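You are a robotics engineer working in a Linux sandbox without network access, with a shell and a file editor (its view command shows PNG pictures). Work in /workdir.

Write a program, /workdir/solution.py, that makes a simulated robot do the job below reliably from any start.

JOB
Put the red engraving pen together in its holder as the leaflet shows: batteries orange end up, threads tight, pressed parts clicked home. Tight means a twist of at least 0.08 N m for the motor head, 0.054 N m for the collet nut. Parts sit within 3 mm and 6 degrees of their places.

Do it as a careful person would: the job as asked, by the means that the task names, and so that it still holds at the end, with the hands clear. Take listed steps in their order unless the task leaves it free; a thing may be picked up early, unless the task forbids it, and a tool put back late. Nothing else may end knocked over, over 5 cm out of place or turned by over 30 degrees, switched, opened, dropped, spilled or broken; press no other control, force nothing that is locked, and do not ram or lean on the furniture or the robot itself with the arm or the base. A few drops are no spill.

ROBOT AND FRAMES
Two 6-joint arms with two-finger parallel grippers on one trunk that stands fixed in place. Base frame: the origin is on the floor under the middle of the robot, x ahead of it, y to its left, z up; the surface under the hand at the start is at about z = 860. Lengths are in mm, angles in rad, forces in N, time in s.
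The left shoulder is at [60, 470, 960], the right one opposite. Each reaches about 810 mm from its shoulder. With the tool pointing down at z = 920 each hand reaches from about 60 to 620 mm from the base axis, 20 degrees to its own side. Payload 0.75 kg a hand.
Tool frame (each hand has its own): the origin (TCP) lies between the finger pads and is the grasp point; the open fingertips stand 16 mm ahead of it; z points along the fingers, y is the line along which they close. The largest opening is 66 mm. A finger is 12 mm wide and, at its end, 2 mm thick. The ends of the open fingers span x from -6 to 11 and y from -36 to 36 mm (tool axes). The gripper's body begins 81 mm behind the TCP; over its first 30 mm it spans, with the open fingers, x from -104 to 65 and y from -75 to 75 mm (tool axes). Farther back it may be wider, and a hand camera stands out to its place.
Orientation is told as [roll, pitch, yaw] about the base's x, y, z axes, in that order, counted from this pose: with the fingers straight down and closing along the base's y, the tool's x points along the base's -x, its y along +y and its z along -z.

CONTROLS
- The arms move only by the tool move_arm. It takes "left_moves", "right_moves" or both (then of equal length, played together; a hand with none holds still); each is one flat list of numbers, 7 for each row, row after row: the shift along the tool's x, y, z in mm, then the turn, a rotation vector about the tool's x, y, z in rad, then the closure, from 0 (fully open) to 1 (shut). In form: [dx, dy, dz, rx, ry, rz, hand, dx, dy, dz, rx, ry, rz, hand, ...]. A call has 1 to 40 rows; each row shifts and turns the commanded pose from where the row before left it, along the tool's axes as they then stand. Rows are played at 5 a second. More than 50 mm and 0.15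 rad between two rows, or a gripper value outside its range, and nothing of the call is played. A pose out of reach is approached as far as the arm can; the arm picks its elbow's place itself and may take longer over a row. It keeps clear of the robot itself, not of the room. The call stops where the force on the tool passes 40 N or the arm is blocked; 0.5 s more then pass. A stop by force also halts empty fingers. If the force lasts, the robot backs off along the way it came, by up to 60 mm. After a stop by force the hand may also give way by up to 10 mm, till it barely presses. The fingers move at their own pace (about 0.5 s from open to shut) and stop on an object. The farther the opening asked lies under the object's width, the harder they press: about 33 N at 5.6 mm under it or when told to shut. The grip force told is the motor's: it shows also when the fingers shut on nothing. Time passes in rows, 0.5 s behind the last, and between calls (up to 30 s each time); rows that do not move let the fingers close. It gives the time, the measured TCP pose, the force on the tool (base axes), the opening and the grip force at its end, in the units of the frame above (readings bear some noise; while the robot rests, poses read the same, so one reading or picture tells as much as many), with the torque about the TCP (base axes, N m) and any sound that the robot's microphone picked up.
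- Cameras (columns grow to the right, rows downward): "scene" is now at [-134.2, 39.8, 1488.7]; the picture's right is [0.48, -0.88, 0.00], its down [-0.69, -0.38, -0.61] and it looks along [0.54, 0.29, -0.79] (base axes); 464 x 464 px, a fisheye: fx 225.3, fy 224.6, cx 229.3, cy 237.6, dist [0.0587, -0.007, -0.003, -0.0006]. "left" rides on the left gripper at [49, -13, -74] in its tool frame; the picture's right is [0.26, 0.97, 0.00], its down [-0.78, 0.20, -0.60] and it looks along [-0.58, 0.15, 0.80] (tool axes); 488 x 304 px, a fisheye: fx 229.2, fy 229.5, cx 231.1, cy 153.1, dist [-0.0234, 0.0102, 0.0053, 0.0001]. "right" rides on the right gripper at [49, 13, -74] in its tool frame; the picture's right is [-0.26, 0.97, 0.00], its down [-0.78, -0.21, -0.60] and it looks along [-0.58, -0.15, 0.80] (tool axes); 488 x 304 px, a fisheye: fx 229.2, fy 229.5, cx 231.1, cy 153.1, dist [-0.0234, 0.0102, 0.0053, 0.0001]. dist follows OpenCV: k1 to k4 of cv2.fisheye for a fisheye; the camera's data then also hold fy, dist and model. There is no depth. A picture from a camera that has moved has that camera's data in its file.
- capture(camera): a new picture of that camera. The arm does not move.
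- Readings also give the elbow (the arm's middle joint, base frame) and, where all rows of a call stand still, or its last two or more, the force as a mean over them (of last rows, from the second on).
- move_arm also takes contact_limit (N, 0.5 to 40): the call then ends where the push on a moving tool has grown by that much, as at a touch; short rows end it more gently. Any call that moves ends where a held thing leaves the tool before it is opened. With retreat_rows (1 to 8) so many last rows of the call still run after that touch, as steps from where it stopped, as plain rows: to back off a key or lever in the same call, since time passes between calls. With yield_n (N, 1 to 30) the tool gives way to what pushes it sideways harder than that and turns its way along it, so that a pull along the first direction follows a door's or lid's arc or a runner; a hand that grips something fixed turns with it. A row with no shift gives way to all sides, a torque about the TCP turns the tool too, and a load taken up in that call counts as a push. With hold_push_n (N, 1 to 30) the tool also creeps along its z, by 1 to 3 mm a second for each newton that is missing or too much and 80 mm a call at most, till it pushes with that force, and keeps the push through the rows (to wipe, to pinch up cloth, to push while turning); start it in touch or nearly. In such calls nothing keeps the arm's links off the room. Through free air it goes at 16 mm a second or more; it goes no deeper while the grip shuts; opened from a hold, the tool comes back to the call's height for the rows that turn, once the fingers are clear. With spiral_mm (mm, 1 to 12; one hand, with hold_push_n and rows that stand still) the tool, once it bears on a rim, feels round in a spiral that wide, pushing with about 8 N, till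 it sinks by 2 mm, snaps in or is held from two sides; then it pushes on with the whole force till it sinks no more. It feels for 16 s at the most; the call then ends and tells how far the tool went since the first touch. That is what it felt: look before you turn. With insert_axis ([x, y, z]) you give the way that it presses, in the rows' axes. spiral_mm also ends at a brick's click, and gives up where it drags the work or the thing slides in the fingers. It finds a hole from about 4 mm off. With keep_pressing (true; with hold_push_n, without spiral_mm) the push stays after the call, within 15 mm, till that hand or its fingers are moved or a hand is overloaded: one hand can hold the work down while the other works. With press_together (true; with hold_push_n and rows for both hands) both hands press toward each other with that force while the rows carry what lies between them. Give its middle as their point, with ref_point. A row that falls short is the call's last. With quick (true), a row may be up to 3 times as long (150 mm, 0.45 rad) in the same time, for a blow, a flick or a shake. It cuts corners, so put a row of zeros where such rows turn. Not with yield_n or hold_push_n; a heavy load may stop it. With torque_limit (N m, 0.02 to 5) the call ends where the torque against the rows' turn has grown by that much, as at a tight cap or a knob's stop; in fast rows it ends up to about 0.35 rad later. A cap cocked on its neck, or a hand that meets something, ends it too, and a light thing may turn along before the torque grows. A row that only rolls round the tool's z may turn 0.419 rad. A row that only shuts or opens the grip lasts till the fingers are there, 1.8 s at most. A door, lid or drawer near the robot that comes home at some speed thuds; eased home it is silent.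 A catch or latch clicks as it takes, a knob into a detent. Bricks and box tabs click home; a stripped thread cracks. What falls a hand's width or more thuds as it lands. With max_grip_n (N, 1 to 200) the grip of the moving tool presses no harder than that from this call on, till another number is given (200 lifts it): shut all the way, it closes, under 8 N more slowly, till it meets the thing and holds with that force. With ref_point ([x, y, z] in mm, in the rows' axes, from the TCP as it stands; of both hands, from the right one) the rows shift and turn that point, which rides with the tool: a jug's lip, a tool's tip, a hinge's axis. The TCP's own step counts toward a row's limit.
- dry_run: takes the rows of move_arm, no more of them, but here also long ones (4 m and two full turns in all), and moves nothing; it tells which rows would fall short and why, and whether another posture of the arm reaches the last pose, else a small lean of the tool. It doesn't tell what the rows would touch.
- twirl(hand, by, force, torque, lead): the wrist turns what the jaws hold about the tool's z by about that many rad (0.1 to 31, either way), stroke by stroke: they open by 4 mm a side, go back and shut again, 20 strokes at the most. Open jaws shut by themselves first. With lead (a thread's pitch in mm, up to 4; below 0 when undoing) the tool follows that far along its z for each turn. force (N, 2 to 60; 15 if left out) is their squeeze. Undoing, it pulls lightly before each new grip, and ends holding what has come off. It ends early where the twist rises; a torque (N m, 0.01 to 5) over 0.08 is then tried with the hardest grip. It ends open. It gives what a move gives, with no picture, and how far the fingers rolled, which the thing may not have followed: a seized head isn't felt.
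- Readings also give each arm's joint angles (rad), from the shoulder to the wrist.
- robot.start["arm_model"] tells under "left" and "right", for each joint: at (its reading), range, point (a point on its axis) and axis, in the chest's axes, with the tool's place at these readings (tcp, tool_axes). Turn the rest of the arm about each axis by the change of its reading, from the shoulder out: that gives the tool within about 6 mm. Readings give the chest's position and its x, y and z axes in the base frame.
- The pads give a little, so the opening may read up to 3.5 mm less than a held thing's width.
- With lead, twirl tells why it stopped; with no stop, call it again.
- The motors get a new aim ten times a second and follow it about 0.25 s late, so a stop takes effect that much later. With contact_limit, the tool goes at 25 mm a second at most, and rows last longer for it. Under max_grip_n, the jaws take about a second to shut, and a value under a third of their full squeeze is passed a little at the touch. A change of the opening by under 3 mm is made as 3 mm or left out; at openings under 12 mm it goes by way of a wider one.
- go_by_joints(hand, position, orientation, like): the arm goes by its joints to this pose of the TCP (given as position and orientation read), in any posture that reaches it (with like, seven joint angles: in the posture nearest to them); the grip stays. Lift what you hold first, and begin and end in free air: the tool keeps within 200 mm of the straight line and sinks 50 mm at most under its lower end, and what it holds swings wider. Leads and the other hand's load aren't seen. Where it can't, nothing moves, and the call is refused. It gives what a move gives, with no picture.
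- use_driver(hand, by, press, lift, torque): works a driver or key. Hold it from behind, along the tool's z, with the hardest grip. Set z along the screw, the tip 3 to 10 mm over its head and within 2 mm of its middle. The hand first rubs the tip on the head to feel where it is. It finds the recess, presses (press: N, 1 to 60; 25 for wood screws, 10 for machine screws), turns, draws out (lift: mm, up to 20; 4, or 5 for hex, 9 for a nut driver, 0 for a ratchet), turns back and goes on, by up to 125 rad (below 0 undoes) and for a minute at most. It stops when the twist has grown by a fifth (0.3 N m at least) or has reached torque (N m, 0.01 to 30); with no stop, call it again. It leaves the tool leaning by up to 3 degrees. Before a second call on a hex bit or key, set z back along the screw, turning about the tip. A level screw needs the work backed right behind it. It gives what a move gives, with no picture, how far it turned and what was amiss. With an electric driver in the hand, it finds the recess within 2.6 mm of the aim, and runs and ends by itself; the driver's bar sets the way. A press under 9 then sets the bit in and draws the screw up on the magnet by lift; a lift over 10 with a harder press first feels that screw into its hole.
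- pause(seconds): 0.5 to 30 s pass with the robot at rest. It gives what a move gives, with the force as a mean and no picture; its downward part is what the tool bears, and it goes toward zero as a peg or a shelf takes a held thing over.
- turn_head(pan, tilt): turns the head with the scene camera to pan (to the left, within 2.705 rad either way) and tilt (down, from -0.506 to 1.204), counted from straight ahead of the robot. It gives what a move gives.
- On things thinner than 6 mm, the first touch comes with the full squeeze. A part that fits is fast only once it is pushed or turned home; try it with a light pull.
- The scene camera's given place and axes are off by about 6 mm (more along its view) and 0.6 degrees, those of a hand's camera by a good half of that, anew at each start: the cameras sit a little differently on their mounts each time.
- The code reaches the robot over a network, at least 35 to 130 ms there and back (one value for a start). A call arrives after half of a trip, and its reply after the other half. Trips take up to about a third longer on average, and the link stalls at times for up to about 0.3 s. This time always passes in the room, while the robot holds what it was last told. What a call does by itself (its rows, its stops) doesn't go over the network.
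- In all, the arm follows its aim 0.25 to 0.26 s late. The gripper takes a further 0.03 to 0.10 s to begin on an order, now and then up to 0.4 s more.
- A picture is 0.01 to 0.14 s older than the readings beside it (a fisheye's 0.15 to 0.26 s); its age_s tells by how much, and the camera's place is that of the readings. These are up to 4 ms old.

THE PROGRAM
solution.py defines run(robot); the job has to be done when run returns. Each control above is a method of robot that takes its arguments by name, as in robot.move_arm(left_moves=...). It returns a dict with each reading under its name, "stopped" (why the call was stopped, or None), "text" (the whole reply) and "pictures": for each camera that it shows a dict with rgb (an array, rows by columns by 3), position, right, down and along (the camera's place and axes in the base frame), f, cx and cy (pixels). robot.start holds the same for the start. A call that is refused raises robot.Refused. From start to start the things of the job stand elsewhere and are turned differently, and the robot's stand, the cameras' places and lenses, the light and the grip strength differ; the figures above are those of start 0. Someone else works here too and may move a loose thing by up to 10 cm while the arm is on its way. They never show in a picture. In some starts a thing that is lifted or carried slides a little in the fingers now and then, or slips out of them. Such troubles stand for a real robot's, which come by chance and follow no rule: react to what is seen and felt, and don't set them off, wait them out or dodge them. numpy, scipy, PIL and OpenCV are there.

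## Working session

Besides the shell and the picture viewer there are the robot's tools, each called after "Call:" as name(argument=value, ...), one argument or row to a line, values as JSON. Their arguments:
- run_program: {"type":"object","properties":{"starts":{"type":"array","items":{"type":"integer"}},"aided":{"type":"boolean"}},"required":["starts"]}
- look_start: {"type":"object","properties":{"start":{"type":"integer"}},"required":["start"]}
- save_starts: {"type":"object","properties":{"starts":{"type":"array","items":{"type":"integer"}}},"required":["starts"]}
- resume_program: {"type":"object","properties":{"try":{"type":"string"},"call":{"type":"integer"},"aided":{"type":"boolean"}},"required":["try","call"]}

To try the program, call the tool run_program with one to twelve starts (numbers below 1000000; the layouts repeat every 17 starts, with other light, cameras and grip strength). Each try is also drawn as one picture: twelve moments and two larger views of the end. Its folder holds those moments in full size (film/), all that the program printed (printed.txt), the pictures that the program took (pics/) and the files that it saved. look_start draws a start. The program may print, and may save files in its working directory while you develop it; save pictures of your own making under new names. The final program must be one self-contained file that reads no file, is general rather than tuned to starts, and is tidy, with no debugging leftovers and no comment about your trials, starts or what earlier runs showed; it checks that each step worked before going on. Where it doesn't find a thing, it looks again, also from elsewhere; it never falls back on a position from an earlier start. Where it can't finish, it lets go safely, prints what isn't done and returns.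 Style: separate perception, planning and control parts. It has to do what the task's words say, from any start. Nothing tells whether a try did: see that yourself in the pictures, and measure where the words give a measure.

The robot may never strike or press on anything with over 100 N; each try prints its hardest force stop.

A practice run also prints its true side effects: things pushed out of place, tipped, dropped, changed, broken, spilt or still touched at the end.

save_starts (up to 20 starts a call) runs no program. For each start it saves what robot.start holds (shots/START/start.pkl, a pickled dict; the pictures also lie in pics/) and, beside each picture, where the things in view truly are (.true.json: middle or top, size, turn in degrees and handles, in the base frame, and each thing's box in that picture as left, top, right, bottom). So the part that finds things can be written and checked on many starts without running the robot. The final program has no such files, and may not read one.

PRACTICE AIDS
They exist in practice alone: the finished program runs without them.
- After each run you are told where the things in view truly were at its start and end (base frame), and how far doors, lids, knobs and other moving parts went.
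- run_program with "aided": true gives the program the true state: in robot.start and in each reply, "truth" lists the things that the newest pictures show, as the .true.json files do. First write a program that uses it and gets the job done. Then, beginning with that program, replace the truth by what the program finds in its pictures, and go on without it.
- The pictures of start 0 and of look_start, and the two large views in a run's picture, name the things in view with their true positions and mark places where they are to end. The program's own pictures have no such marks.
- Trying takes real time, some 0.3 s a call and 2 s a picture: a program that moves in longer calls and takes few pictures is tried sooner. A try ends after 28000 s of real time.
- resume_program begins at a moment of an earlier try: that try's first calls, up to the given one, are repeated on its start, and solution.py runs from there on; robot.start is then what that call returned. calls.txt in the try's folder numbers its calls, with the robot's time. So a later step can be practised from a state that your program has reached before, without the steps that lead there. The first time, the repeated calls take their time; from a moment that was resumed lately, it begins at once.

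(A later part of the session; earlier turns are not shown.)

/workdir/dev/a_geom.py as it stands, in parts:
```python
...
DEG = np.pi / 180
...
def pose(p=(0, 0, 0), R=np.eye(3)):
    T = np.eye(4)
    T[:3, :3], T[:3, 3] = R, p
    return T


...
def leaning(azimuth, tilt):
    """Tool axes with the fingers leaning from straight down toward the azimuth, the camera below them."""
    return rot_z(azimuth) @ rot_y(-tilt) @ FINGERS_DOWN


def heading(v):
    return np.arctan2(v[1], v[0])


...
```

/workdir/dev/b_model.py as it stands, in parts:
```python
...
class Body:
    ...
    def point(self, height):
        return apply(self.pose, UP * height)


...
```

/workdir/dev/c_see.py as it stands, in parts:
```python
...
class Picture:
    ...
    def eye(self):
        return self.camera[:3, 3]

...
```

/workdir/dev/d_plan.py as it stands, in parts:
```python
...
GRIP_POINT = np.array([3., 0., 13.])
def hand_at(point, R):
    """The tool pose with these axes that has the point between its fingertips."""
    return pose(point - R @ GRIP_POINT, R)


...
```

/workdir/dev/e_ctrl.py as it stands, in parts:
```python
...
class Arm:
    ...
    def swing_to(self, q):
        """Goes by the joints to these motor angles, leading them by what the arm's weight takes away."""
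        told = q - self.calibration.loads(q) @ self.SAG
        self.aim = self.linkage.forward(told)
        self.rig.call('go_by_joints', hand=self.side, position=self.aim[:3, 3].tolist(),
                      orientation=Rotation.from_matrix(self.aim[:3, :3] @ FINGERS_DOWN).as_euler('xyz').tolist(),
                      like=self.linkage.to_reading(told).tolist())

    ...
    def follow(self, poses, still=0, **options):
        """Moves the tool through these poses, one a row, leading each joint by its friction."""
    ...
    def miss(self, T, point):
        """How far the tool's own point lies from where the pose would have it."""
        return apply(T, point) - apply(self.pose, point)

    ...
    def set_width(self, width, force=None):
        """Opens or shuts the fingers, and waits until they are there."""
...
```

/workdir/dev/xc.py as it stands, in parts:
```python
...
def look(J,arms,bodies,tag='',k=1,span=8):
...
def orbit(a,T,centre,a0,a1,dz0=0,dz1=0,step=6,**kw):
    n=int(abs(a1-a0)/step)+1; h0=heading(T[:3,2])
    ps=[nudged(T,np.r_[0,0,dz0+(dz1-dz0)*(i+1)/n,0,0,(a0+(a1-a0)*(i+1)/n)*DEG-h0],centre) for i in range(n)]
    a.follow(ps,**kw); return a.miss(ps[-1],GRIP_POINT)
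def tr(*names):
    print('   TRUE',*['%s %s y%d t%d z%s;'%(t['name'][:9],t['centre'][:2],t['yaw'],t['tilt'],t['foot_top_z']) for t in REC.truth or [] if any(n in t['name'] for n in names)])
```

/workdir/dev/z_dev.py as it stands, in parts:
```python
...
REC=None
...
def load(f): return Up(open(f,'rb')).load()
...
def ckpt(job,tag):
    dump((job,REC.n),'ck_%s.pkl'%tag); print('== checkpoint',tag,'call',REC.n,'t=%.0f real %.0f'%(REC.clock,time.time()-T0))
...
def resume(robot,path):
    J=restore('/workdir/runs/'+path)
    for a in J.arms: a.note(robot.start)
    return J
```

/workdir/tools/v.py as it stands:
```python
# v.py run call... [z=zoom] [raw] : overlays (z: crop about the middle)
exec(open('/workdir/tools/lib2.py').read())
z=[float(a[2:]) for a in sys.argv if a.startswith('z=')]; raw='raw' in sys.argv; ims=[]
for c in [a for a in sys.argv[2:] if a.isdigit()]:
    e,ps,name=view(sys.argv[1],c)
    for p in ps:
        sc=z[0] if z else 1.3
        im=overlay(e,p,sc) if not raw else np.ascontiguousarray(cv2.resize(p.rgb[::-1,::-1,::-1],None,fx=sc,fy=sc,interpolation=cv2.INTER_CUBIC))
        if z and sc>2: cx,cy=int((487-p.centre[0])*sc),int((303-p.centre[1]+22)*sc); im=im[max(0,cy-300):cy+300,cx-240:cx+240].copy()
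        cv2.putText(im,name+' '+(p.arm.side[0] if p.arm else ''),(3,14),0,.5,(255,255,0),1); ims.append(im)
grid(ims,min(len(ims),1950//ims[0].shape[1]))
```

Call:
resume_program(
  try="022_start13",
  call=221,
  aided=true,
)

```text
start 13: the program ran to its end; ended at 437 s after 101 calls; force stops 0; side effects: ek head is still touched; picture: runs/023_start13/film.png
truly, at the start (base frame, mm): battery barrel middle [383.0, 34.0, 917.0], turned -90.0 degrees; battery middle [383.0, 89.0, 891.0], turned -90.0 degrees; battery middle [328.0, 89.0, 891.0], turned -90.0 degrees; rubber grip sleeve middle [456.0, -201.0, 872.0], turned 97.0 degrees; motor head middle [380.0, -152.0, 902.0], turned -90.0 degrees; nose ring middle [275.0, -5.0, 873.0], turned -90.0 degrees; yellow-banded burr middle [295.0, -152.0, 893.0], turned -90.0 degrees; collet nut middle [271.0, 52.0, 877.0], turned -90.0 degrees; clear guard cap middle [321.0, -233.0, 878.0], turned -53.0 degrees; pen parts board middle [335.0, -60.0, 872.0], turned -90.0 degrees; assembly holder middle [355.0, -60.0, 890.0], turned -90.0 degrees; engraving pen leaflet middle [322.0, -509.0, 993.0], turned -90.0 degrees; polishing cloth middle [335.0, 246.0, 861.0], its own corners [[236.0, 353.0, 861.0], [225.0, 159.0, 861.0], [422.0, 146.0, 862.0], [433.0, 340.0, 862.0]], 100% lying open; heart stencil middle [530.0, -235.0, 860.0], turned -94.0 degrees; star stencil middle [535.0, -370.0, 860.0], turned -87.0 degrees; leaf stencil middle [530.0, 35.0, 860.0], turned -92.0 degrees
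truly, at the end (base frame, mm): battery barrel middle [357.0, -59.0, 929.0], turned -90.0 degrees; rubber grip sleeve middle [456.0, -201.0, 872.0], turned 97.0 degrees; motor head middle [359.0, -56.0, 1001.0], turned -72.0 degrees; nose ring middle [275.0, -5.0, 873.0], turned -90.0 degrees; collet nut middle [272.0, 52.0, 877.0], turned -90.0 degrees; clear guard cap middle [321.0, -233.0, 878.0], turned -53.0 degrees; assembly holder middle [356.0, -60.0, 890.0], turned -90.0 degrees; pen parts board middle [335.0, -60.0, 872.0], turned -90.0 degrees; diamond stencil middle [535.0, -100.0, 860.0], turned -88.0 degrees; polishing cloth middle [335.0, 246.0, 861.0], its own corners [[236.0, 353.0, 861.0], [225.0, 159.0, 861.0], [422.0, 146.0, 862.0], [433.0, 340.0, 862.0]], 100% lying open; leaf stencil middle [530.0, 35.0, 860.0], turned -92.0 degrees; heart stencil middle [530.0, -235.0, 860.0], turned -94.0 degrees; top left drawer unit drawer middle [453.0, 35.0, 744.0], slid to 0.0 (shut 0.0, open 475.0); air plant middle [691.0, -101.0, 1011.0], turned -90.0 degrees; glass planter middle [700.0, -92.0, 917.0], turned -90.0 degrees; star stencil middle [535.0, -370.0, 860.0], turned -87.0 degrees
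truly, parts that move: top left drawer unit drawer slides from 0 (shut) to 475 (open) mm: 0 at the start, 0 to 0 on the way, 0 at the end
```

```bash
cd /workdir && ./pr 23 170 | grep -v -e '^ holder' -e '^ barrel' -e '^ look' -e '^back' | cut -c1-130
```

```text
clear [1, 23, 8]
 grip 17.8 [-0.27 -0.43 -0.06]
 turn [-0.94 -1.28 -2.32] [4.2 4.7 2.3] [-0.04 0.22 0.07]
 turn [ 0.49 0.74 -1.67] [-2. -4.8 -0.1] [0.19 0.04 0.1 ]
 turn [-0.87 0.68 -0.35] [-1.2 -5.9 0.4] [0.12 0.02 0.14]
 motor head [355.17 -60.27 971.14] axis [0.16 0. ] yaw 4.0 moved [-0.18 -0.31 -0.27 0.36 -0.04 0.27] 0.54/34
 TRUE battery b [355.0, -60.0] y-92 t0 z[881.0, 977.0]; motor hea [355.0, -60.0] y78 t0 z[971.0, 1037.0]; assembly [355.0, -60.0] 
== checkpoint s1 call 230 t=274 real 24
 grip 17.8 [-1.5 0.5 -0.11]
 turn [-1.15 -0.8 -2.35] [3.9 4.8 2.9] [-0.02 0.13 0.1 ]
 turn [ 0.72 0.89 -1.63] [-3.1 -5.5 -0.4] [0.16 0.04 0.11]
 turn [-0.83 0.39 -0.2 ] [-1.5 -6.5 0.2] [ 0.07 -0.09 0.13]
 motor head [355.36 -60.67 970.55] axis [ 0.3 -0.26] yaw 4.1 moved [ 0.19 -0.41 -0.6 0.26 0.14 0.11] 0.58/35
 TRUE battery b [355.0, -60.0] y-91 t0 z[881.0, 977.0]; motor hea [355.0, -60.0] y-21 t0 z[971.0, 1037.0]; assembly [355.0, -60.0]
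== checkpoint s2 call 238 t=288 real 40
 grip 18.2 [-0.92 0.51 -0.56]
 turn [-1.03 -0.61 -2.79] [3.6 3.6 2.3] [-0.04 0.17 0.1 ]
 turn [ 0.58 0.17 -2.25] [-2.7 -4.9 0.1] [0.2 0.08 0.08]
 turn [ 0.09 0.07 -0.87] [-1.8 -5.9 -1. ] [0.12 0.01 0.09]
 motor head [355.25 -60.59 970.05] axis [ 0.2 -0.41] yaw 4.2 moved [-0.12 0.09 -0.49 0.15 -0.1 0.14] 0.56/36
 TRUE battery b [355.0, -60.0] y-92 t0 z[881.0, 977.0]; motor hea [355.0, -60.0] y-119 t0 z[970.0, 1036.0]; assembly [355.0, -60.0
== checkpoint s3 call 246 t=302 real 54
 grip 17.8 [-1.16 1.54 -0.06]
 turn [-0.59 -1.14 -2.3 ] [3.9 4.4 2.7] [-0.04 0.22 0.08]
 turn [ 0.47 1.26 -1.93] [-3.2 -5.7 -0.4] [0.14 0.02 0.1 ]
 turn [-0.66 0.84 -0.55] [-2.5 -6.3 -0.6] [0.12 0.01 0.1 ]
 motor head [355.32 -60.92 969.63] axis [ 0.27 -0.57] yaw 4.3 moved [ 0.07 -0.33 -0.42 0.15 0.07 0.1 ] 0.50/35
 TRUE battery b [355.0, -60.0] y-90 t0 z[881.0, 977.0]; motor hea [355.0, -60.0] y142 t0 z[970.0, 1036.0]; assembly [355.0, -60.0]
== checkpoint s4 call 254 t=316 real 67
 grip 18.2 [-1.78 1.31 -0.68]
 turn [-1.68 -0.33 -3.01] [3.4 3.7 2.1] [0.01 0.17 0.1 ]
 turn [ 0.82 0.67 -2.2 ] [-3.3 -5.1 0.2] [0.18 0.05 0.08]
 turn [ 0.18 0.43 -1.15] [-2.1 -6.2 1.1] [ 0.12 -0.02 0.11]
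 motor head [355.35 -61.17 969.17] axis [ 0.38 -0.78] yaw 4.3 moved [ 0.03 -0.26 -0.46 0.22 0.11 -0.04] 0.51/36
 TRUE battery b [355.0, -60.0] y-91 t0 z[881.0, 977.0]; motor hea [355.0, -60.0] y44 t0 z[969.0, 1035.0]; assembly [355.0, -60.0] 
== checkpoint s5 call 262 t=330 real 82
 grip 17.8 [-1.79 1.85 -1.04]
 turn [-1.05 -1.15 -3.24] [4. 4. 2.8] [-0.06 0.2 0.09]
 turn [ 0.79 1. -2.69] [-2.7 -4.5 -0.1] [0.13 0.05 0.06]
 turn [-0.16 0.36 -1.34] [-1.5 -5.5 0.1] [0.12 0.06 0.14]
 motor head [355.49 -61.26 968.65] axis [ 0.59 -0.84] yaw 4.5 moved [ 0.14 -0.09 -0.52 0.05 0.21 0.18] 0.50/35
 TRUE battery b [355.0, -60.0] y-90 t0 z[881.0, 977.0]; motor hea [355.0, -60.0] y-56 t0 z[969.0, 1035.0]; assembly [355.0, -60.0]
== checkpoint s6 call 270 t=344 real 96
 grip 18.2 [-2.18 1.51 -0.17]
 turn [-1.19 0.25 -2.61] [4.8 4.8 2. ] [-0.06 0.17 0.08]
 turn [ 1.1 1.03 -1.74] [-2.8 -5.8 -0.7] [0.19 0.08 0.12]
 turn [ 0.63 0.15 -0.55] [-1.4 -5.1 -0.5] [ 0.18 -0.07 0.14]
 motor head [355.4 -61.01 967.9 ] axis [ 0.5 -0.63] yaw 4.4 moved [-0.09 0.25 -0.75 -0.2 -0.08 -0.03] 0.51/35
 TRUE battery b [355.0, -60.0] y-90 t0 z[881.0, 977.0]; motor hea [355.0, -60.0] y-154 t0 z[968.0, 1034.0]; assembly [355.0, -60.0
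== checkpoint s7 call 278 t=359 real 109
 grip 17.8 [-2.1 1.68 -1.11]
 turn [-0.79 -0.81 -3.49] [2.2 4.8 0. ] [ 0.09 -0.18 -0.08]
 turn [ 0.05 0.94 -2.69] [-3.2 -4.7 0.6] [0.21 0.04 0.07]
 turn [-0.48 0.45 -1.34] [-2. -6.3 0.2] [ 0.15 -0.05 0.13]
 motor head [355.45 -60.94 967.52] axis [ 0.52 -0.56] yaw 4.5 moved [ 0.05 0.07 -0.38 -0.07 0.01 0.11] 0.54/35
 TRUE battery b [355.0, -60.0] y-90 t0 z[881.0, 977.0]; motor hea [355.0, -60.0] y106 t0 z[968.0, 1034.0]; assembly [355.0, -60.0]
== checkpoint s8 call 286 t=373 real 122
 grip 18.2 [-2.5 2.69 -1.5 ]
 turn [-1.48 0.14 -4.03] [4.4 4.7 3. ] [-0.02 0.17 0.07]
 turn [ 0.67 1.36 -3.26] [-3.9 -5.2 -0.5] [0.22 0.07 0.05]
 turn [ 0.16 -0.16 -1.64] [-2.3 -5.2 -0.3] [ 0.08 -0.04 0.2 ]
 motor head [355.25 -61.12 967.22] axis [ 0.33 -0.71] yaw 4.5 moved [-0.21 -0.18 -0.3 0.15 -0.18 -0.03] 0.54/36
 TRUE battery b [355.0, -60.0] y-90 t0 z[881.0, 977.0]; motor hea [355.0, -60.0] y8 t0 z[967.0, 1033.0]; assembly [355.0, -60.0] y
== checkpoint s9 call 294 t=387 real 135
 grip 17.8 [-1.94 1.94 -1.2 ]
 turn [-1.06 0.28 -3.14] [4.5 4.2 2. ] [-0.05 0.19 0.09]
 turn [ 1.16 1.48 -2.68] [-1.9 -5.2 -0.2] [0.23 0.06 0.12]
 turn [ 1.56 -0.3 -1.26] [-2.6 -5.1 0.5] [0.15 0.04 0.2 ]
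 motor head [355.46 -60.81 966.95] axis [ 0.44 -0.47] yaw 4.4 moved [ 0.21 0.31 -0.26 -0.24 0.11 -0.07] 0.52/36
 TRUE battery b [356.0, -60.0] y-93 t0 z[881.0, 977.0]; motor hea [356.0, -60.0] y-73 t0 z[967.0, 1033.0]; assembly [356.0, -60.0]
== checkpoint s10 call 302 t=401 real 147
 grip 18.2 [-1.8 2.58 -1.87]
 turn [ 0.31 0.33 -3.77] [3.6 4.8 1.5] [-0.04 0.2 0.12]
 turn [ 1.41 1.21 -3.53] [-3.3 -5. -0.3] [0.16 0.03 0.12]
 turn [ 0.9 0.49 -2.05] [-2.2 -5.2 0. ] [0.17 0.03 0.2 ]
 motor head [355.45 -60.73 966.92] axis [ 0.5 -0.41] yaw 4.4 moved [-0.01 0.08 -0.03 -0.06 0.05 0. ] 0.54/36
 TRUE battery b [356.0, -60.0] y-93 t0 z[881.0, 977.0]; motor hea [356.0, -60.0] y-74 t0 z[967.0, 1033.0]; assembly [356.0, -60.0]
== checkpoint s11 call 310 t=415 real 159
 grip 18.2 [-2.4 2.91 -2.18]
 turn [-0.12 0.55 -4.23] [3.7 3.9 2.5] [0. 0.18 0.16]
 turn [ 1.29 1.28 -3.84] [-3.5 -4.7 -0.5] [0.15 0.02 0.11]
 turn [ 0.63 0.18 -2.35] [-2.1 -4.9 0.1] [ 0.1 -0.07 0.2 ]
 motor head [355.4 -60.73 966.91] axis [ 0.42 -0.39] yaw 4.3 moved [-0.05 0.01 -0.01 -0.01 -0.07 -0.07] 0.50/36
 TRUE battery b [356.0, -60.0] y-93 t0 z[881.0, 977.0]; motor hea [356.0, -60.0] y-75 t0 z[967.0, 1033.0]; assembly [356.0, -60.0]
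== checkpoint s12 call 318 t=428 real 176
 grip 17.8 [-2.03 3.42 -1.61]
 turn [-0.21 2.66 -1.17] [3.4 1.6 0.3] [-0.08 0.2 0.1 ]
 [322 move_arm] stopped in row 1 (right hand): the held thing left the tool; the commanded pose is now the measured one
Traceback (most recent call last):
 File "solution.py", line 1167, in run
 try: main(REC)
 ~~~~^^^^^
 File "solution.py", line 1249, in main
 print(' turn',orbit(R,T,c,a0,a1,-2,-2),R.force,R.torque)
 ~~~~~^^^^^^^^^^^^^^^^^^^
 File "solution.py", line 1235, in orbit
 a.follow(ps,**kw); return a.miss(ps[-1],GRIP_POINT)
 ~~~~~~~~^^^^^^^^^
 File "solution.py", line 1003, in follow
 self.play([self.leading(path[0], .7 * senses[0])] + [self.leading(q, sense) for q, sense in zip(path[1:], senses)], still, **opti
 ~~~~~~~~~^^^^^^^^^^^^^^^^^^^^^^^^^^^^^^^^^^^^^^^^^^^^^^^^^^^^^^^^^^^^^^^^^^^^^^^^^^^^^^^^^^^^^^^^^^^^^^^^^^^^^^^^^^^^^^^^^^^^^^^^
 File "solution.py", line 974, in play
 raise Trouble(f'the {self.side} arm was stopped: {self.rig.stopped}')
<run_path>.Trouble: the right arm was stopped: stopped in row 1 (right hand): the held thing left the tool; the commanded pose is 
calls 322 real 185
 
```

```bash
cd /workdir && python - <<'E'
import pickle,numpy as np
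np.set_printoptions(precision=3,suppress=True,linewidth=200)
L=pickle.load(open('runs/023_start13/log.pkl','rb'))
from scipy.spatial.transform import Rotation as Ro
T=np.eye(4)
for n,name,kw,d in L:
    if name=='move_arm':
        r=np.array(kw['right_moves']).reshape(-1,7)
        for x in r:
            S=np.eye(4); S[:3,3]=x[:3]; S[:3,:3]=Ro.from_rotvec(x[3:6]).as_matrix(); T=T@S
        if len(r)>10: print(n,'cmd',T[:3,3],Ro.from_matrix(T[:3,:3]).as_rotvec(),'read',d['right_position'],d['right_orientation'])
print(L[5][3]['text']); print(L[4][3]['right_grip_force'],L[3][3]['right_grip_force'],L[2][3]['right_grip_force'])
E
```

```text
223 cmd [-13.568  -9.913   7.549] [-1.203  0.039 -1.242] read [359.0, -68.7, 1015.8] [0.014, -0.789, 1.691]
231 cmd [-13.253 -10.441   7.621] [-1.203  0.039 -1.242] read [358.2, -70.0, 1015.6] [0.025, -0.789, 1.684]
239 cmd [-13.05  -11.027   8.252] [-1.203  0.039 -1.242] read [359.6, -70.2, 1015.1] [0.019, -0.787, 1.684]
247 cmd [-12.582 -11.054   8.498] [-1.203  0.039 -1.242] read [359.2, -70.8, 1015.2] [0.019, -0.792, 1.689]
255 cmd [-12.388 -11.494   8.888] [-1.203  0.039 -1.242] read [360.1, -71.0, 1014.2] [0.014, -0.789, 1.695]
263 cmd [-12.14  -11.899   9.294] [-1.203  0.039 -1.242] read [359.8, -71.4, 1015.0] [0.023, -0.789, 1.682]
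271 cmd [-11.962 -12.044   9.853] [-1.202  0.039 -1.242] read [359.8, -71.6, 1013.9] [0.021, -0.789, 1.693]
279 cmd [-11.328 -11.724  10.302] [-1.202  0.039 -1.242] read [360.2, -71.2, 1013.7] [0.015, -0.789, 1.691]
287 cmd [-11.104 -11.635  10.616] [-1.202  0.039 -1.242] read [360.8, -72.3, 1013.5] [0.028, -0.791, 1.683]
295 cmd [-10.679 -11.919  10.632] [-1.202  0.039 -1.242] read [360.1, -72.3, 1013.0] [0.024, -0.785, 1.686]
303 cmd [-10.676 -11.485  11.002] [-1.202  0.039 -1.242] read [359.8, -71.8, 1013.2] [0.024, -0.786, 1.686]
311 cmd [-10.662 -11.373  11.04 ] [-1.202  0.039 -1.242] read [360.6, -72.3, 1013.9] [0.019, -0.785, 1.693]
319 cmd [-10.589 -11.362  10.988] [-1.202  0.039 -1.242] read [360.2, -72.8, 1013.4] [0.016, -0.789, 1.693]
clock: 272.3
left_position: [297.3, 50.5, 978.1]
left_orientation: [0.02, -0.743, -1.357]
left_contact_force: [2.8, -4.0, -1.6]
left_torque: [0.01, 0.09, -0.04]
left_grip_width: 26.2
left_grip_force: 0.1
left_joint angles: [0.953, 0.079, 0.0, 1.937, 0.564, 0.483, -0.813]
left_elbow: [107.9, 402.1, 1254.1]
right_position: [346.3, -59.0, 1013.4]
right_orientation: [0.06, -0.779, -0.061]
right_contact_force: [-1.2, -5.9, 0.4]
right_torque: [0.12, 0.02, 0.14]
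right_grip_width: 18.2
right_grip_force: 10.4
right_joint angles: [1.227, 0.29, 0.0, 1.534, -0.81, 1.136, 1.552]
right_elbow: [107.9, -335.9, 1229.9]
right joints allow a turn about the tool's z of: [1.396, -4.538]
chest position: [0.1, -0.1, 959.9]
chest axes: [[1.0, 0.0, 0.0], [0.0, 1.0, 0.0], [0.0, 0.0, 1.0]]
head pan, tilt: [-0.565, 1.007]
10.8 10.6 10.0
```

```bash
cd /workdir
cat > dev/x14.py <<'E'
def main(robot):
    J=resume(robot,'023_start13/ck_s12.pkl'); L,R=J.arms; P=J.planner
    b=J.parts['barrel']; H=J.holder; m=J.parts['motor head']
    c=m.point(32); T=hand_at(c,leaning(0*DEG,45*DEG))
    R.swing_to(R.q); az=0
    for force in (None,20,200,200):
        print('force',force,'back',orbit(R,T,c,az,80,step=7))
        if force: R.set_width(0,force); print(' grip',R.width,REC.log[-1][3]['right_grip_force'],R.miss(hand_at(c,leaning(80*DEG,45*DEG)),GRIP_POINT))
        for a0 in range(80,20,-10):
            e=orbit(R,T,c,a0,a0-10,-1,-1,step=3,still=4); print('  turn',e,'%.1f'%(heading(R.pose[:3,2])/DEG),R.force,R.torque)
            if force: REC.capture(camera='left'); tr('motor','holder','barrel')
        az=20
        R.set_width(32)
        look(J,[L],[H,b,m],'free'); tr('motor','holder','barrel')
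        ckpt(J,'t%s'%force)
E
./mk x14
```

```text
(no output)
```

Call:
resume_program(
  try="023_start13",
  call=318,
  aided=true,
)

```text
start 13: the program ran to its end; ended at 510 s after 62 calls; force stops 0; side effects: none; picture: runs/024_start13/film.png
truly, at the start (base frame, mm): battery barrel middle [383.0, 34.0, 917.0], turned -90.0 degrees; battery middle [383.0, 89.0, 891.0], turned -90.0 degrees; battery middle [328.0, 89.0, 891.0], turned -90.0 degrees; rubber grip sleeve middle [456.0, -201.0, 872.0], turned 97.0 degrees; motor head middle [380.0, -152.0, 902.0], turned -90.0 degrees; nose ring middle [275.0, -5.0, 873.0], turned -90.0 degrees; yellow-banded burr middle [295.0, -152.0, 893.0], turned -90.0 degrees; collet nut middle [271.0, 52.0, 877.0], turned -90.0 degrees; clear guard cap middle [321.0, -233.0, 878.0], turned -53.0 degrees; pen parts board middle [335.0, -60.0, 872.0], turned -90.0 degrees; assembly holder middle [355.0, -60.0, 890.0], turned -90.0 degrees; engraving pen leaflet middle [322.0, -509.0, 993.0], turned -90.0 degrees; polishing cloth middle [335.0, 246.0, 861.0], its own corners [[236.0, 353.0, 861.0], [225.0, 159.0, 861.0], [422.0, 146.0, 862.0], [433.0, 340.0, 862.0]], 100% lying open; heart stencil middle [530.0, -235.0, 860.0], turned -94.0 degrees; star stencil middle [535.0, -370.0, 860.0], turned -87.0 degrees; leaf stencil middle [530.0, 35.0, 860.0], turned -92.0 degrees
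truly, at the end (base frame, mm): battery barrel middle [357.0, -62.0, 929.0], turned -98.0 degrees; rubber grip sleeve middle [456.0, -201.0, 872.0], turned 97.0 degrees; motor head middle [357.0, -62.0, 1000.0], turned -93.0 degrees; nose ring middle [276.0, -5.0, 873.0], turned -90.0 degrees; collet nut middle [272.0, 52.0, 877.0], turned -90.0 degrees; clear guard cap middle [321.0, -233.0, 878.0], turned -53.0 degrees; assembly holder middle [357.0, -62.0, 890.0], turned -95.0 degrees; pen parts board middle [335.0, -60.0, 872.0], turned -90.0 degrees; polishing cloth middle [335.0, 246.0, 861.0], its own corners [[236.0, 353.0, 861.0], [225.0, 159.0, 861.0], [422.0, 146.0, 862.0], [433.0, 340.0, 862.0]], 100% lying open; diamond stencil middle [535.0, -100.0, 860.0], turned -88.0 degrees; leaf stencil middle [530.0, 35.0, 860.0], turned -92.0 degrees; top left drawer unit drawer middle [453.0, 35.0, 744.0], slid to 0.0 (shut 0.0, open 475.0); heart stencil middle [530.0, -235.0, 860.0], turned -94.0 degrees; silver polish tin lid middle [505.0, 250.0, 879.0], turned -90.0 degrees; silver polish tin middle [505.0, 250.0, 870.0], turned -90.0 degrees; air plant middle [691.0, -101.0, 1011.0], turned -90.0 degrees
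truly, parts that move: top left drawer unit drawer slides from 0 (shut) to 475 (open) mm: 0 at the start, 0 to 0 on the way, 0 at the end
```

```bash
cd /workdir && ./pr 24 170 | grep -v -e '^ holder' -e '^ barrel' -e '^ look' | sed 's/z\[[^]]*\]//g' | cut -c1-130
```

```text
force None back [-0.1 1.39 -1.77]
 turn [-0.93 0.67 1.25] 70.1 [4.8 5.2 0.2] [-0.09 0.14 0.06]
 turn [-1.33 -0.62 1.81] 60.1 [ 5.9 4.8 -0.3] [-0.05 0.12 0.03]
 turn [-0.33 0.44 3.05] 50.1 [ 1. 0.1 -2.6] [ 0.19 -0.07 0.02]
 turn [-0.06 1.22 -2.71] 40.2 [-2.4 -4.9 -0.4] [0.15 0.01 0.09]
 turn [-0.09 0.38 -1.43] 29.6 [-2.2 -5.7 -1.3] [0.2 0.03 0.11]
 turn [ 0.46 -0.11 0.15] 20.3 [-1.7 -6. -1.8] [ 0.16 -0.02 0.11]
 motor head [355.24 -60.38 967. ] axis [-0.07 -0.4 ] yaw 4.4 moved [-0.15 0.34 0.09 0.01 -0.49 0.03] 0.50/58
 TRUE battery b [356.0, -60.0] y-93 t0 ; motor hea [356.0, -60.0] y-75 t0 ; assembly [356.0, -60.0] y-90 t0 ;
== checkpoint tNone call 329 t=448 real 11
force 20 back [ 0. 0.83 -1.53]
 grip 17.8 19.4 [-0.25 -0.09 -2.22]
 turn [ 0.03 -0.69 -3.21] 70.3 [5.1 3.6 1.4] [-0.03 0.21 0.2 ]
 TRUE battery b [356.0, -60.0] y-94 t0 ; motor hea [356.0, -60.0] y-81 t0 ; assembly [356.0, -60.0] y-90 t0 ;
 turn [-0.45 -1.4 -2.76] 60.2 [0.9 1.6 0.6] [ 0.21 -0.1 0.06]
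 TRUE battery b [356.0, -60.0] y-94 t0 ; motor hea [356.0, -60.0] y-82 t0 ; assembly [356.0, -60.0] y-90 t0 ;
 turn [-0.71 -1.2 -2.25] 50.2 [ 1.7 1.8 -0.4] [ 0.24 -0.06 0.15]
 TRUE battery b [356.0, -60.0] y-94 t0 ; motor hea [355.0, -60.0] y-82 t0 ; assembly [356.0, -60.0] y-90 t0 ;
 turn [ 0.97 0.89 -2.49] 40.4 [-1. -5.6 0. ] [0.2 0.03 0.14]
 TRUE battery b [355.0, -61.0] y-93 t1 ; motor hea [355.0, -61.0] y-82 t1 ; assembly [356.0, -60.0] y-91 t0 ;
 turn [ 0.87 -0.02 -2.18] 30.1 [-2.7 -5.8 -0.4] [0.15 0.06 0.2 ]
 TRUE battery b [356.0, -60.0] y-94 t0 ; motor hea [356.0, -60.0] y-83 t0 ; assembly [356.0, -60.0] y-91 t0 ;
 turn [ 0.13 -0.45 -1.44] 20.1 [-2.4 -6.2 0.3] [0.11 0. 0.22]
 TRUE battery b [356.0, -60.0] y-94 t0 ; motor hea [356.0, -60.0] y-83 t0 ; assembly [356.0, -60.0] y-91 t0 ;
 motor head [355.37 -60.4 966.94] axis [-0.26 -0.47] yaw 4.0 moved [ 0.13 -0.02 -0.06 0.06 -0.18 -0.34] 0.51/55
 TRUE battery b [356.0, -60.0] y-94 t0 ; motor hea [356.0, -60.0] y-83 t0 ; assembly [356.0, -60.0] y-91 t0 ;
== checkpoint t20 call 346 t=469 real 41
force 200 back [-0.87 1.39 -1.26]
 grip 17.5 32.5 [-0.77 0.87 -1.57]
 turn [-0.18 -0.77 -2.68] 70.2 [4. 3.5 1.8] [-0.12 0.14 0.25]
 TRUE battery b [356.0, -60.0] y-94 t0 ; motor hea [356.0, -59.0] y-83 t1 ; assembly [356.0, -60.0] y-91 t0 ;
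 turn [-0.49 -1.47 -2.26] 60.1 [3.5 2.4 3.4] [-0.07 0.24 0.21]
 TRUE battery b [356.0, -60.0] y-94 t1 ; motor hea [356.0, -59.0] y-89 t1 ; assembly [356.0, -60.0] y-91 t0 ;
 turn [-0.37 -0.59 -2.14] 50.3 [ 0. -0.6 -0.7] [ 0.26 -0.05 0.1 ]
 TRUE battery b [356.0, -60.0] y-94 t0 ; motor hea [356.0, -60.0] y-89 t0 ; assembly [356.0, -60.0] y-91 t0 ;
 turn [ 0.15 0.69 -2.05] 39.9 [-2.6 -5.6 -0.4] [0.17 0.07 0.25]
 TRUE battery b [356.0, -61.0] y-96 t0 ; motor hea [356.0, -61.0] y-90 t0 ; assembly [356.0, -61.0] y-92 t0 ;
 turn [-0.27 0.02 -1.82] 30.0 [-1.2 -4.2 -0.7] [ 0.17 -0.03 0.2 ]
 TRUE battery b [356.0, -61.0] y-96 t0 ; motor hea [356.0, -60.0] y-91 t0 ; assembly [356.0, -61.0] y-92 t0 ;
 turn [-0.32 -0.11 -1.2 ] 19.9 [-1.4 -6.4 0.2] [ 0.05 -0.06 0.09]
 TRUE battery b [356.0, -61.0] y-96 t0 ; motor hea [356.0, -60.0] y-90 t0 ; assembly [356.0, -61.0] y-92 t0 ;
 motor head [355.48 -60.24 967.07] axis [-0.58 -0.14] yaw 3.0 moved [ 0.1 0.16 0.12 -0.32 -0.31 -1.03] 0.52/50
 TRUE battery b [356.0, -61.0] y-95 t0 ; motor hea [356.0, -61.0] y-90 t0 ; assembly [356.0, -61.0] y-92 t0 ;
== checkpoint t200 call 363 t=489 real 71
force 200 back [-0.18 0.85 -0.92]
 grip 17.5 33.4 [-0.04 0.24 -1.3 ]
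 turn [-0.57 -0.74 -2.05] 70.3 [4. 4. 2.2] [-0.04 0.16 0.25]
 TRUE battery b [356.0, -61.0] y-96 t0 ; motor hea [356.0, -60.0] y-91 t0 ; assembly [356.0, -61.0] y-92 t0 ;
 turn [-0.98 -1.1 -2.14] 59.8 [1.9 2.3 0.3] [0.09 0.06 0.17]
 TRUE battery b [356.0, -61.0] y-96 t0 ; motor hea [356.0, -60.0] y-91 t0 ; assembly [356.0, -61.0] y-92 t0 ;
 turn [-1.22 -0.66 -1.64] 50.0 [ 1.2 0. -0.4] [ 0.28 -0.13 0.02]
 TRUE battery b [356.0, -61.0] y-96 t0 ; motor hea [356.0, -61.0] y-90 t0 ; assembly [356.0, -61.0] y-92 t0 ;
 turn [-1.1 1.01 -1.97] 39.6 [-0.9 -4.6 0.4] [ 0.21 -0.23 0.18]
 TRUE battery b [357.0, -62.0] y-98 t0 ; motor hea [356.0, -62.0] y-93 t0 ; assembly [357.0, -62.0] y-95 t0 ;
 turn [-1.49 1.04 -1.52] 29.6 [-1.8 -4.5 -0.8] [0.03 0.04 0.08]
 TRUE battery b [357.0, -62.0] y-98 t0 ; motor hea [357.0, -62.0] y-93 t0 ; assembly [357.0, -62.0] y-95 t0 ;
 turn [-1.95 0.74 -0.91] 19.6 [-1.8 -7.4 -0.1] [0.08 0.01 0.29]
 TRUE battery b [357.0, -62.0] y-99 t0 ; motor hea [357.0, -62.0] y-94 t0 ; assembly [357.0, -62.0] y-95 t0 ;
 motor head [355.85 -61. 966.92] axis [-0.82 -0.08] yaw 1.6 moved [ 0.37 -0.76 -0.14 -0.03 -0.24 -1.41] 0.50/55
 TRUE battery b [357.0, -62.0] y-98 t0 ; motor hea [357.0, -62.0] y-93 t0 ; assembly [357.0, -62.0] y-95 t0 ;
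== checkpoint t200 call 380 t=510 real 102
calls 380 real 102
 
```

```bash
cd /workdir
cat tools/lib2.py; ls runs/008_start13 runs/008_start13/pics; python tools/v.py 8 $(ls runs/008_start13 | grep '^v' | sed 's/^v0*//; s/_.*//' | tr '\n' ' ') raw
```

```text
import sys,pickle,json,glob,time,os
for f in ('a_geom','b_model','c_see','d_plan','e_ctrl','f_job','z_dev'):
    if os.path.exists(f'/workdir/dev/{f}.py'): exec(compile(open(f'/workdir/dev/{f}.py').read(),f,'exec'))
def grid(ims,cols,out='/workdir/tmp/a.png'):
    h=max(i.shape[0] for i in ims); w=max(i.shape[1] for i in ims); ims=[cv2.copyMakeBorder(i,0,h-i.shape[0],0,w-i.shape[1],0) for i in ims]
    while len(ims)%cols: ims.append(np.zeros_like(ims[0]))
    cv2.imwrite(out,np.vstack([np.hstack(ims[i:i+cols]) for i in range(0,len(ims),cols)]))
def rundir(n): return glob.glob('/workdir/runs/%03d_*'%int(n))[0]
def view(run,call):
    f=glob.glob(rundir(run)+'/v%04d_*.pkl'%int(call))[-1]; b,a,p=load(f); return Eyes(b,a),[revive(x) for x in p],f.split('/')[-1][:-4]
COL=[(200,0,0),(0,0,220),(0,150,0),(0,140,255),(160,0,160),(120,120,0),(0,0,0)]
def plot(curves,title='',w=310,h=300):
    im=np.full((h,w,3),255,'u1'); X=np.concatenate([c[0] for c in curves]); Y=np.concatenate([c[1] for c in curves])
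    x0,x1,y0,y1=X.min(),X.max()+1e-9,Y.min(),Y.max()+1e-9
    fx=lambda x:(30+(x-x0)/(x1-x0)*(w-38)); fy=lambda y:(h-18-(y-y0)/(y1-y0)*(h-36))
    for lo,hi,ax in ((x0,x1,0),(y0,y1,1)):
        st=10**np.floor(np.log10((hi-lo)/2.5)); st*=1 if (hi-lo)/st<8 else 2 if (hi-lo)/st<16 else 5
        for v in np.arange(np.ceil(lo/st),hi/st)*st:
            if ax==0: cv2.line(im,(int(fx(v)),15),(int(fx(v)),h-15),(220,)*3); cv2.putText(im,'%g'%round(v,4),(int(fx(v))-8,h-3),0,.35,(0,0,0))
            else: cv2.line(im,(28,int(fy(v))),(w,int(fy(v))),(220,)*3); cv2.putText(im,'%g'%round(v,4),(0,int(fy(v))+3),0,.35,(0,0,0))
    for (x,y),c in zip(curves,COL):
        P=np.c_[fx(np.array(x)),fy(np.array(y))].round().astype(int); cv2.polylines(im,[P],False,c,1,cv2.LINE_AA)
        for p in P: cv2.circle(im,tuple(p.tolist()),2,c,-1)
    cv2.putText(im,title,(35,11),0,.4,(0,0,0)); return im
runs/008_start13:
calls.txt
ck_cal.pkl
ck_held.pkl
ck_shut.pkl
film
film.png
log.pkl
pics
printed.txt
solution.py
v0005_cal.pkl
v0007_cal.pkl
v0009_cal.pkl
v0012_cal.pkl
v0014_cal.pkl
v0017_cal.pkl
v0022_pre.pkl
v0036_at.pkl
v0038_shut.pkl
v0046_held.pkl

runs/008_start13/pics:
000_left.json
000_left.png
000_right.json
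000_right.png
000_scene.json
000_scene.png
006_left.json
006_left.png
008_left.json
008_left.png
010_left.json
010_left.png
014_right.json
014_right.png
016_right.json
016_right.png
020_right.json
020_right.png
026_left.json
026_left.png
042_left.json
042_left.png
044_left.json
044_left.png
054_left.json
054_left.png
```

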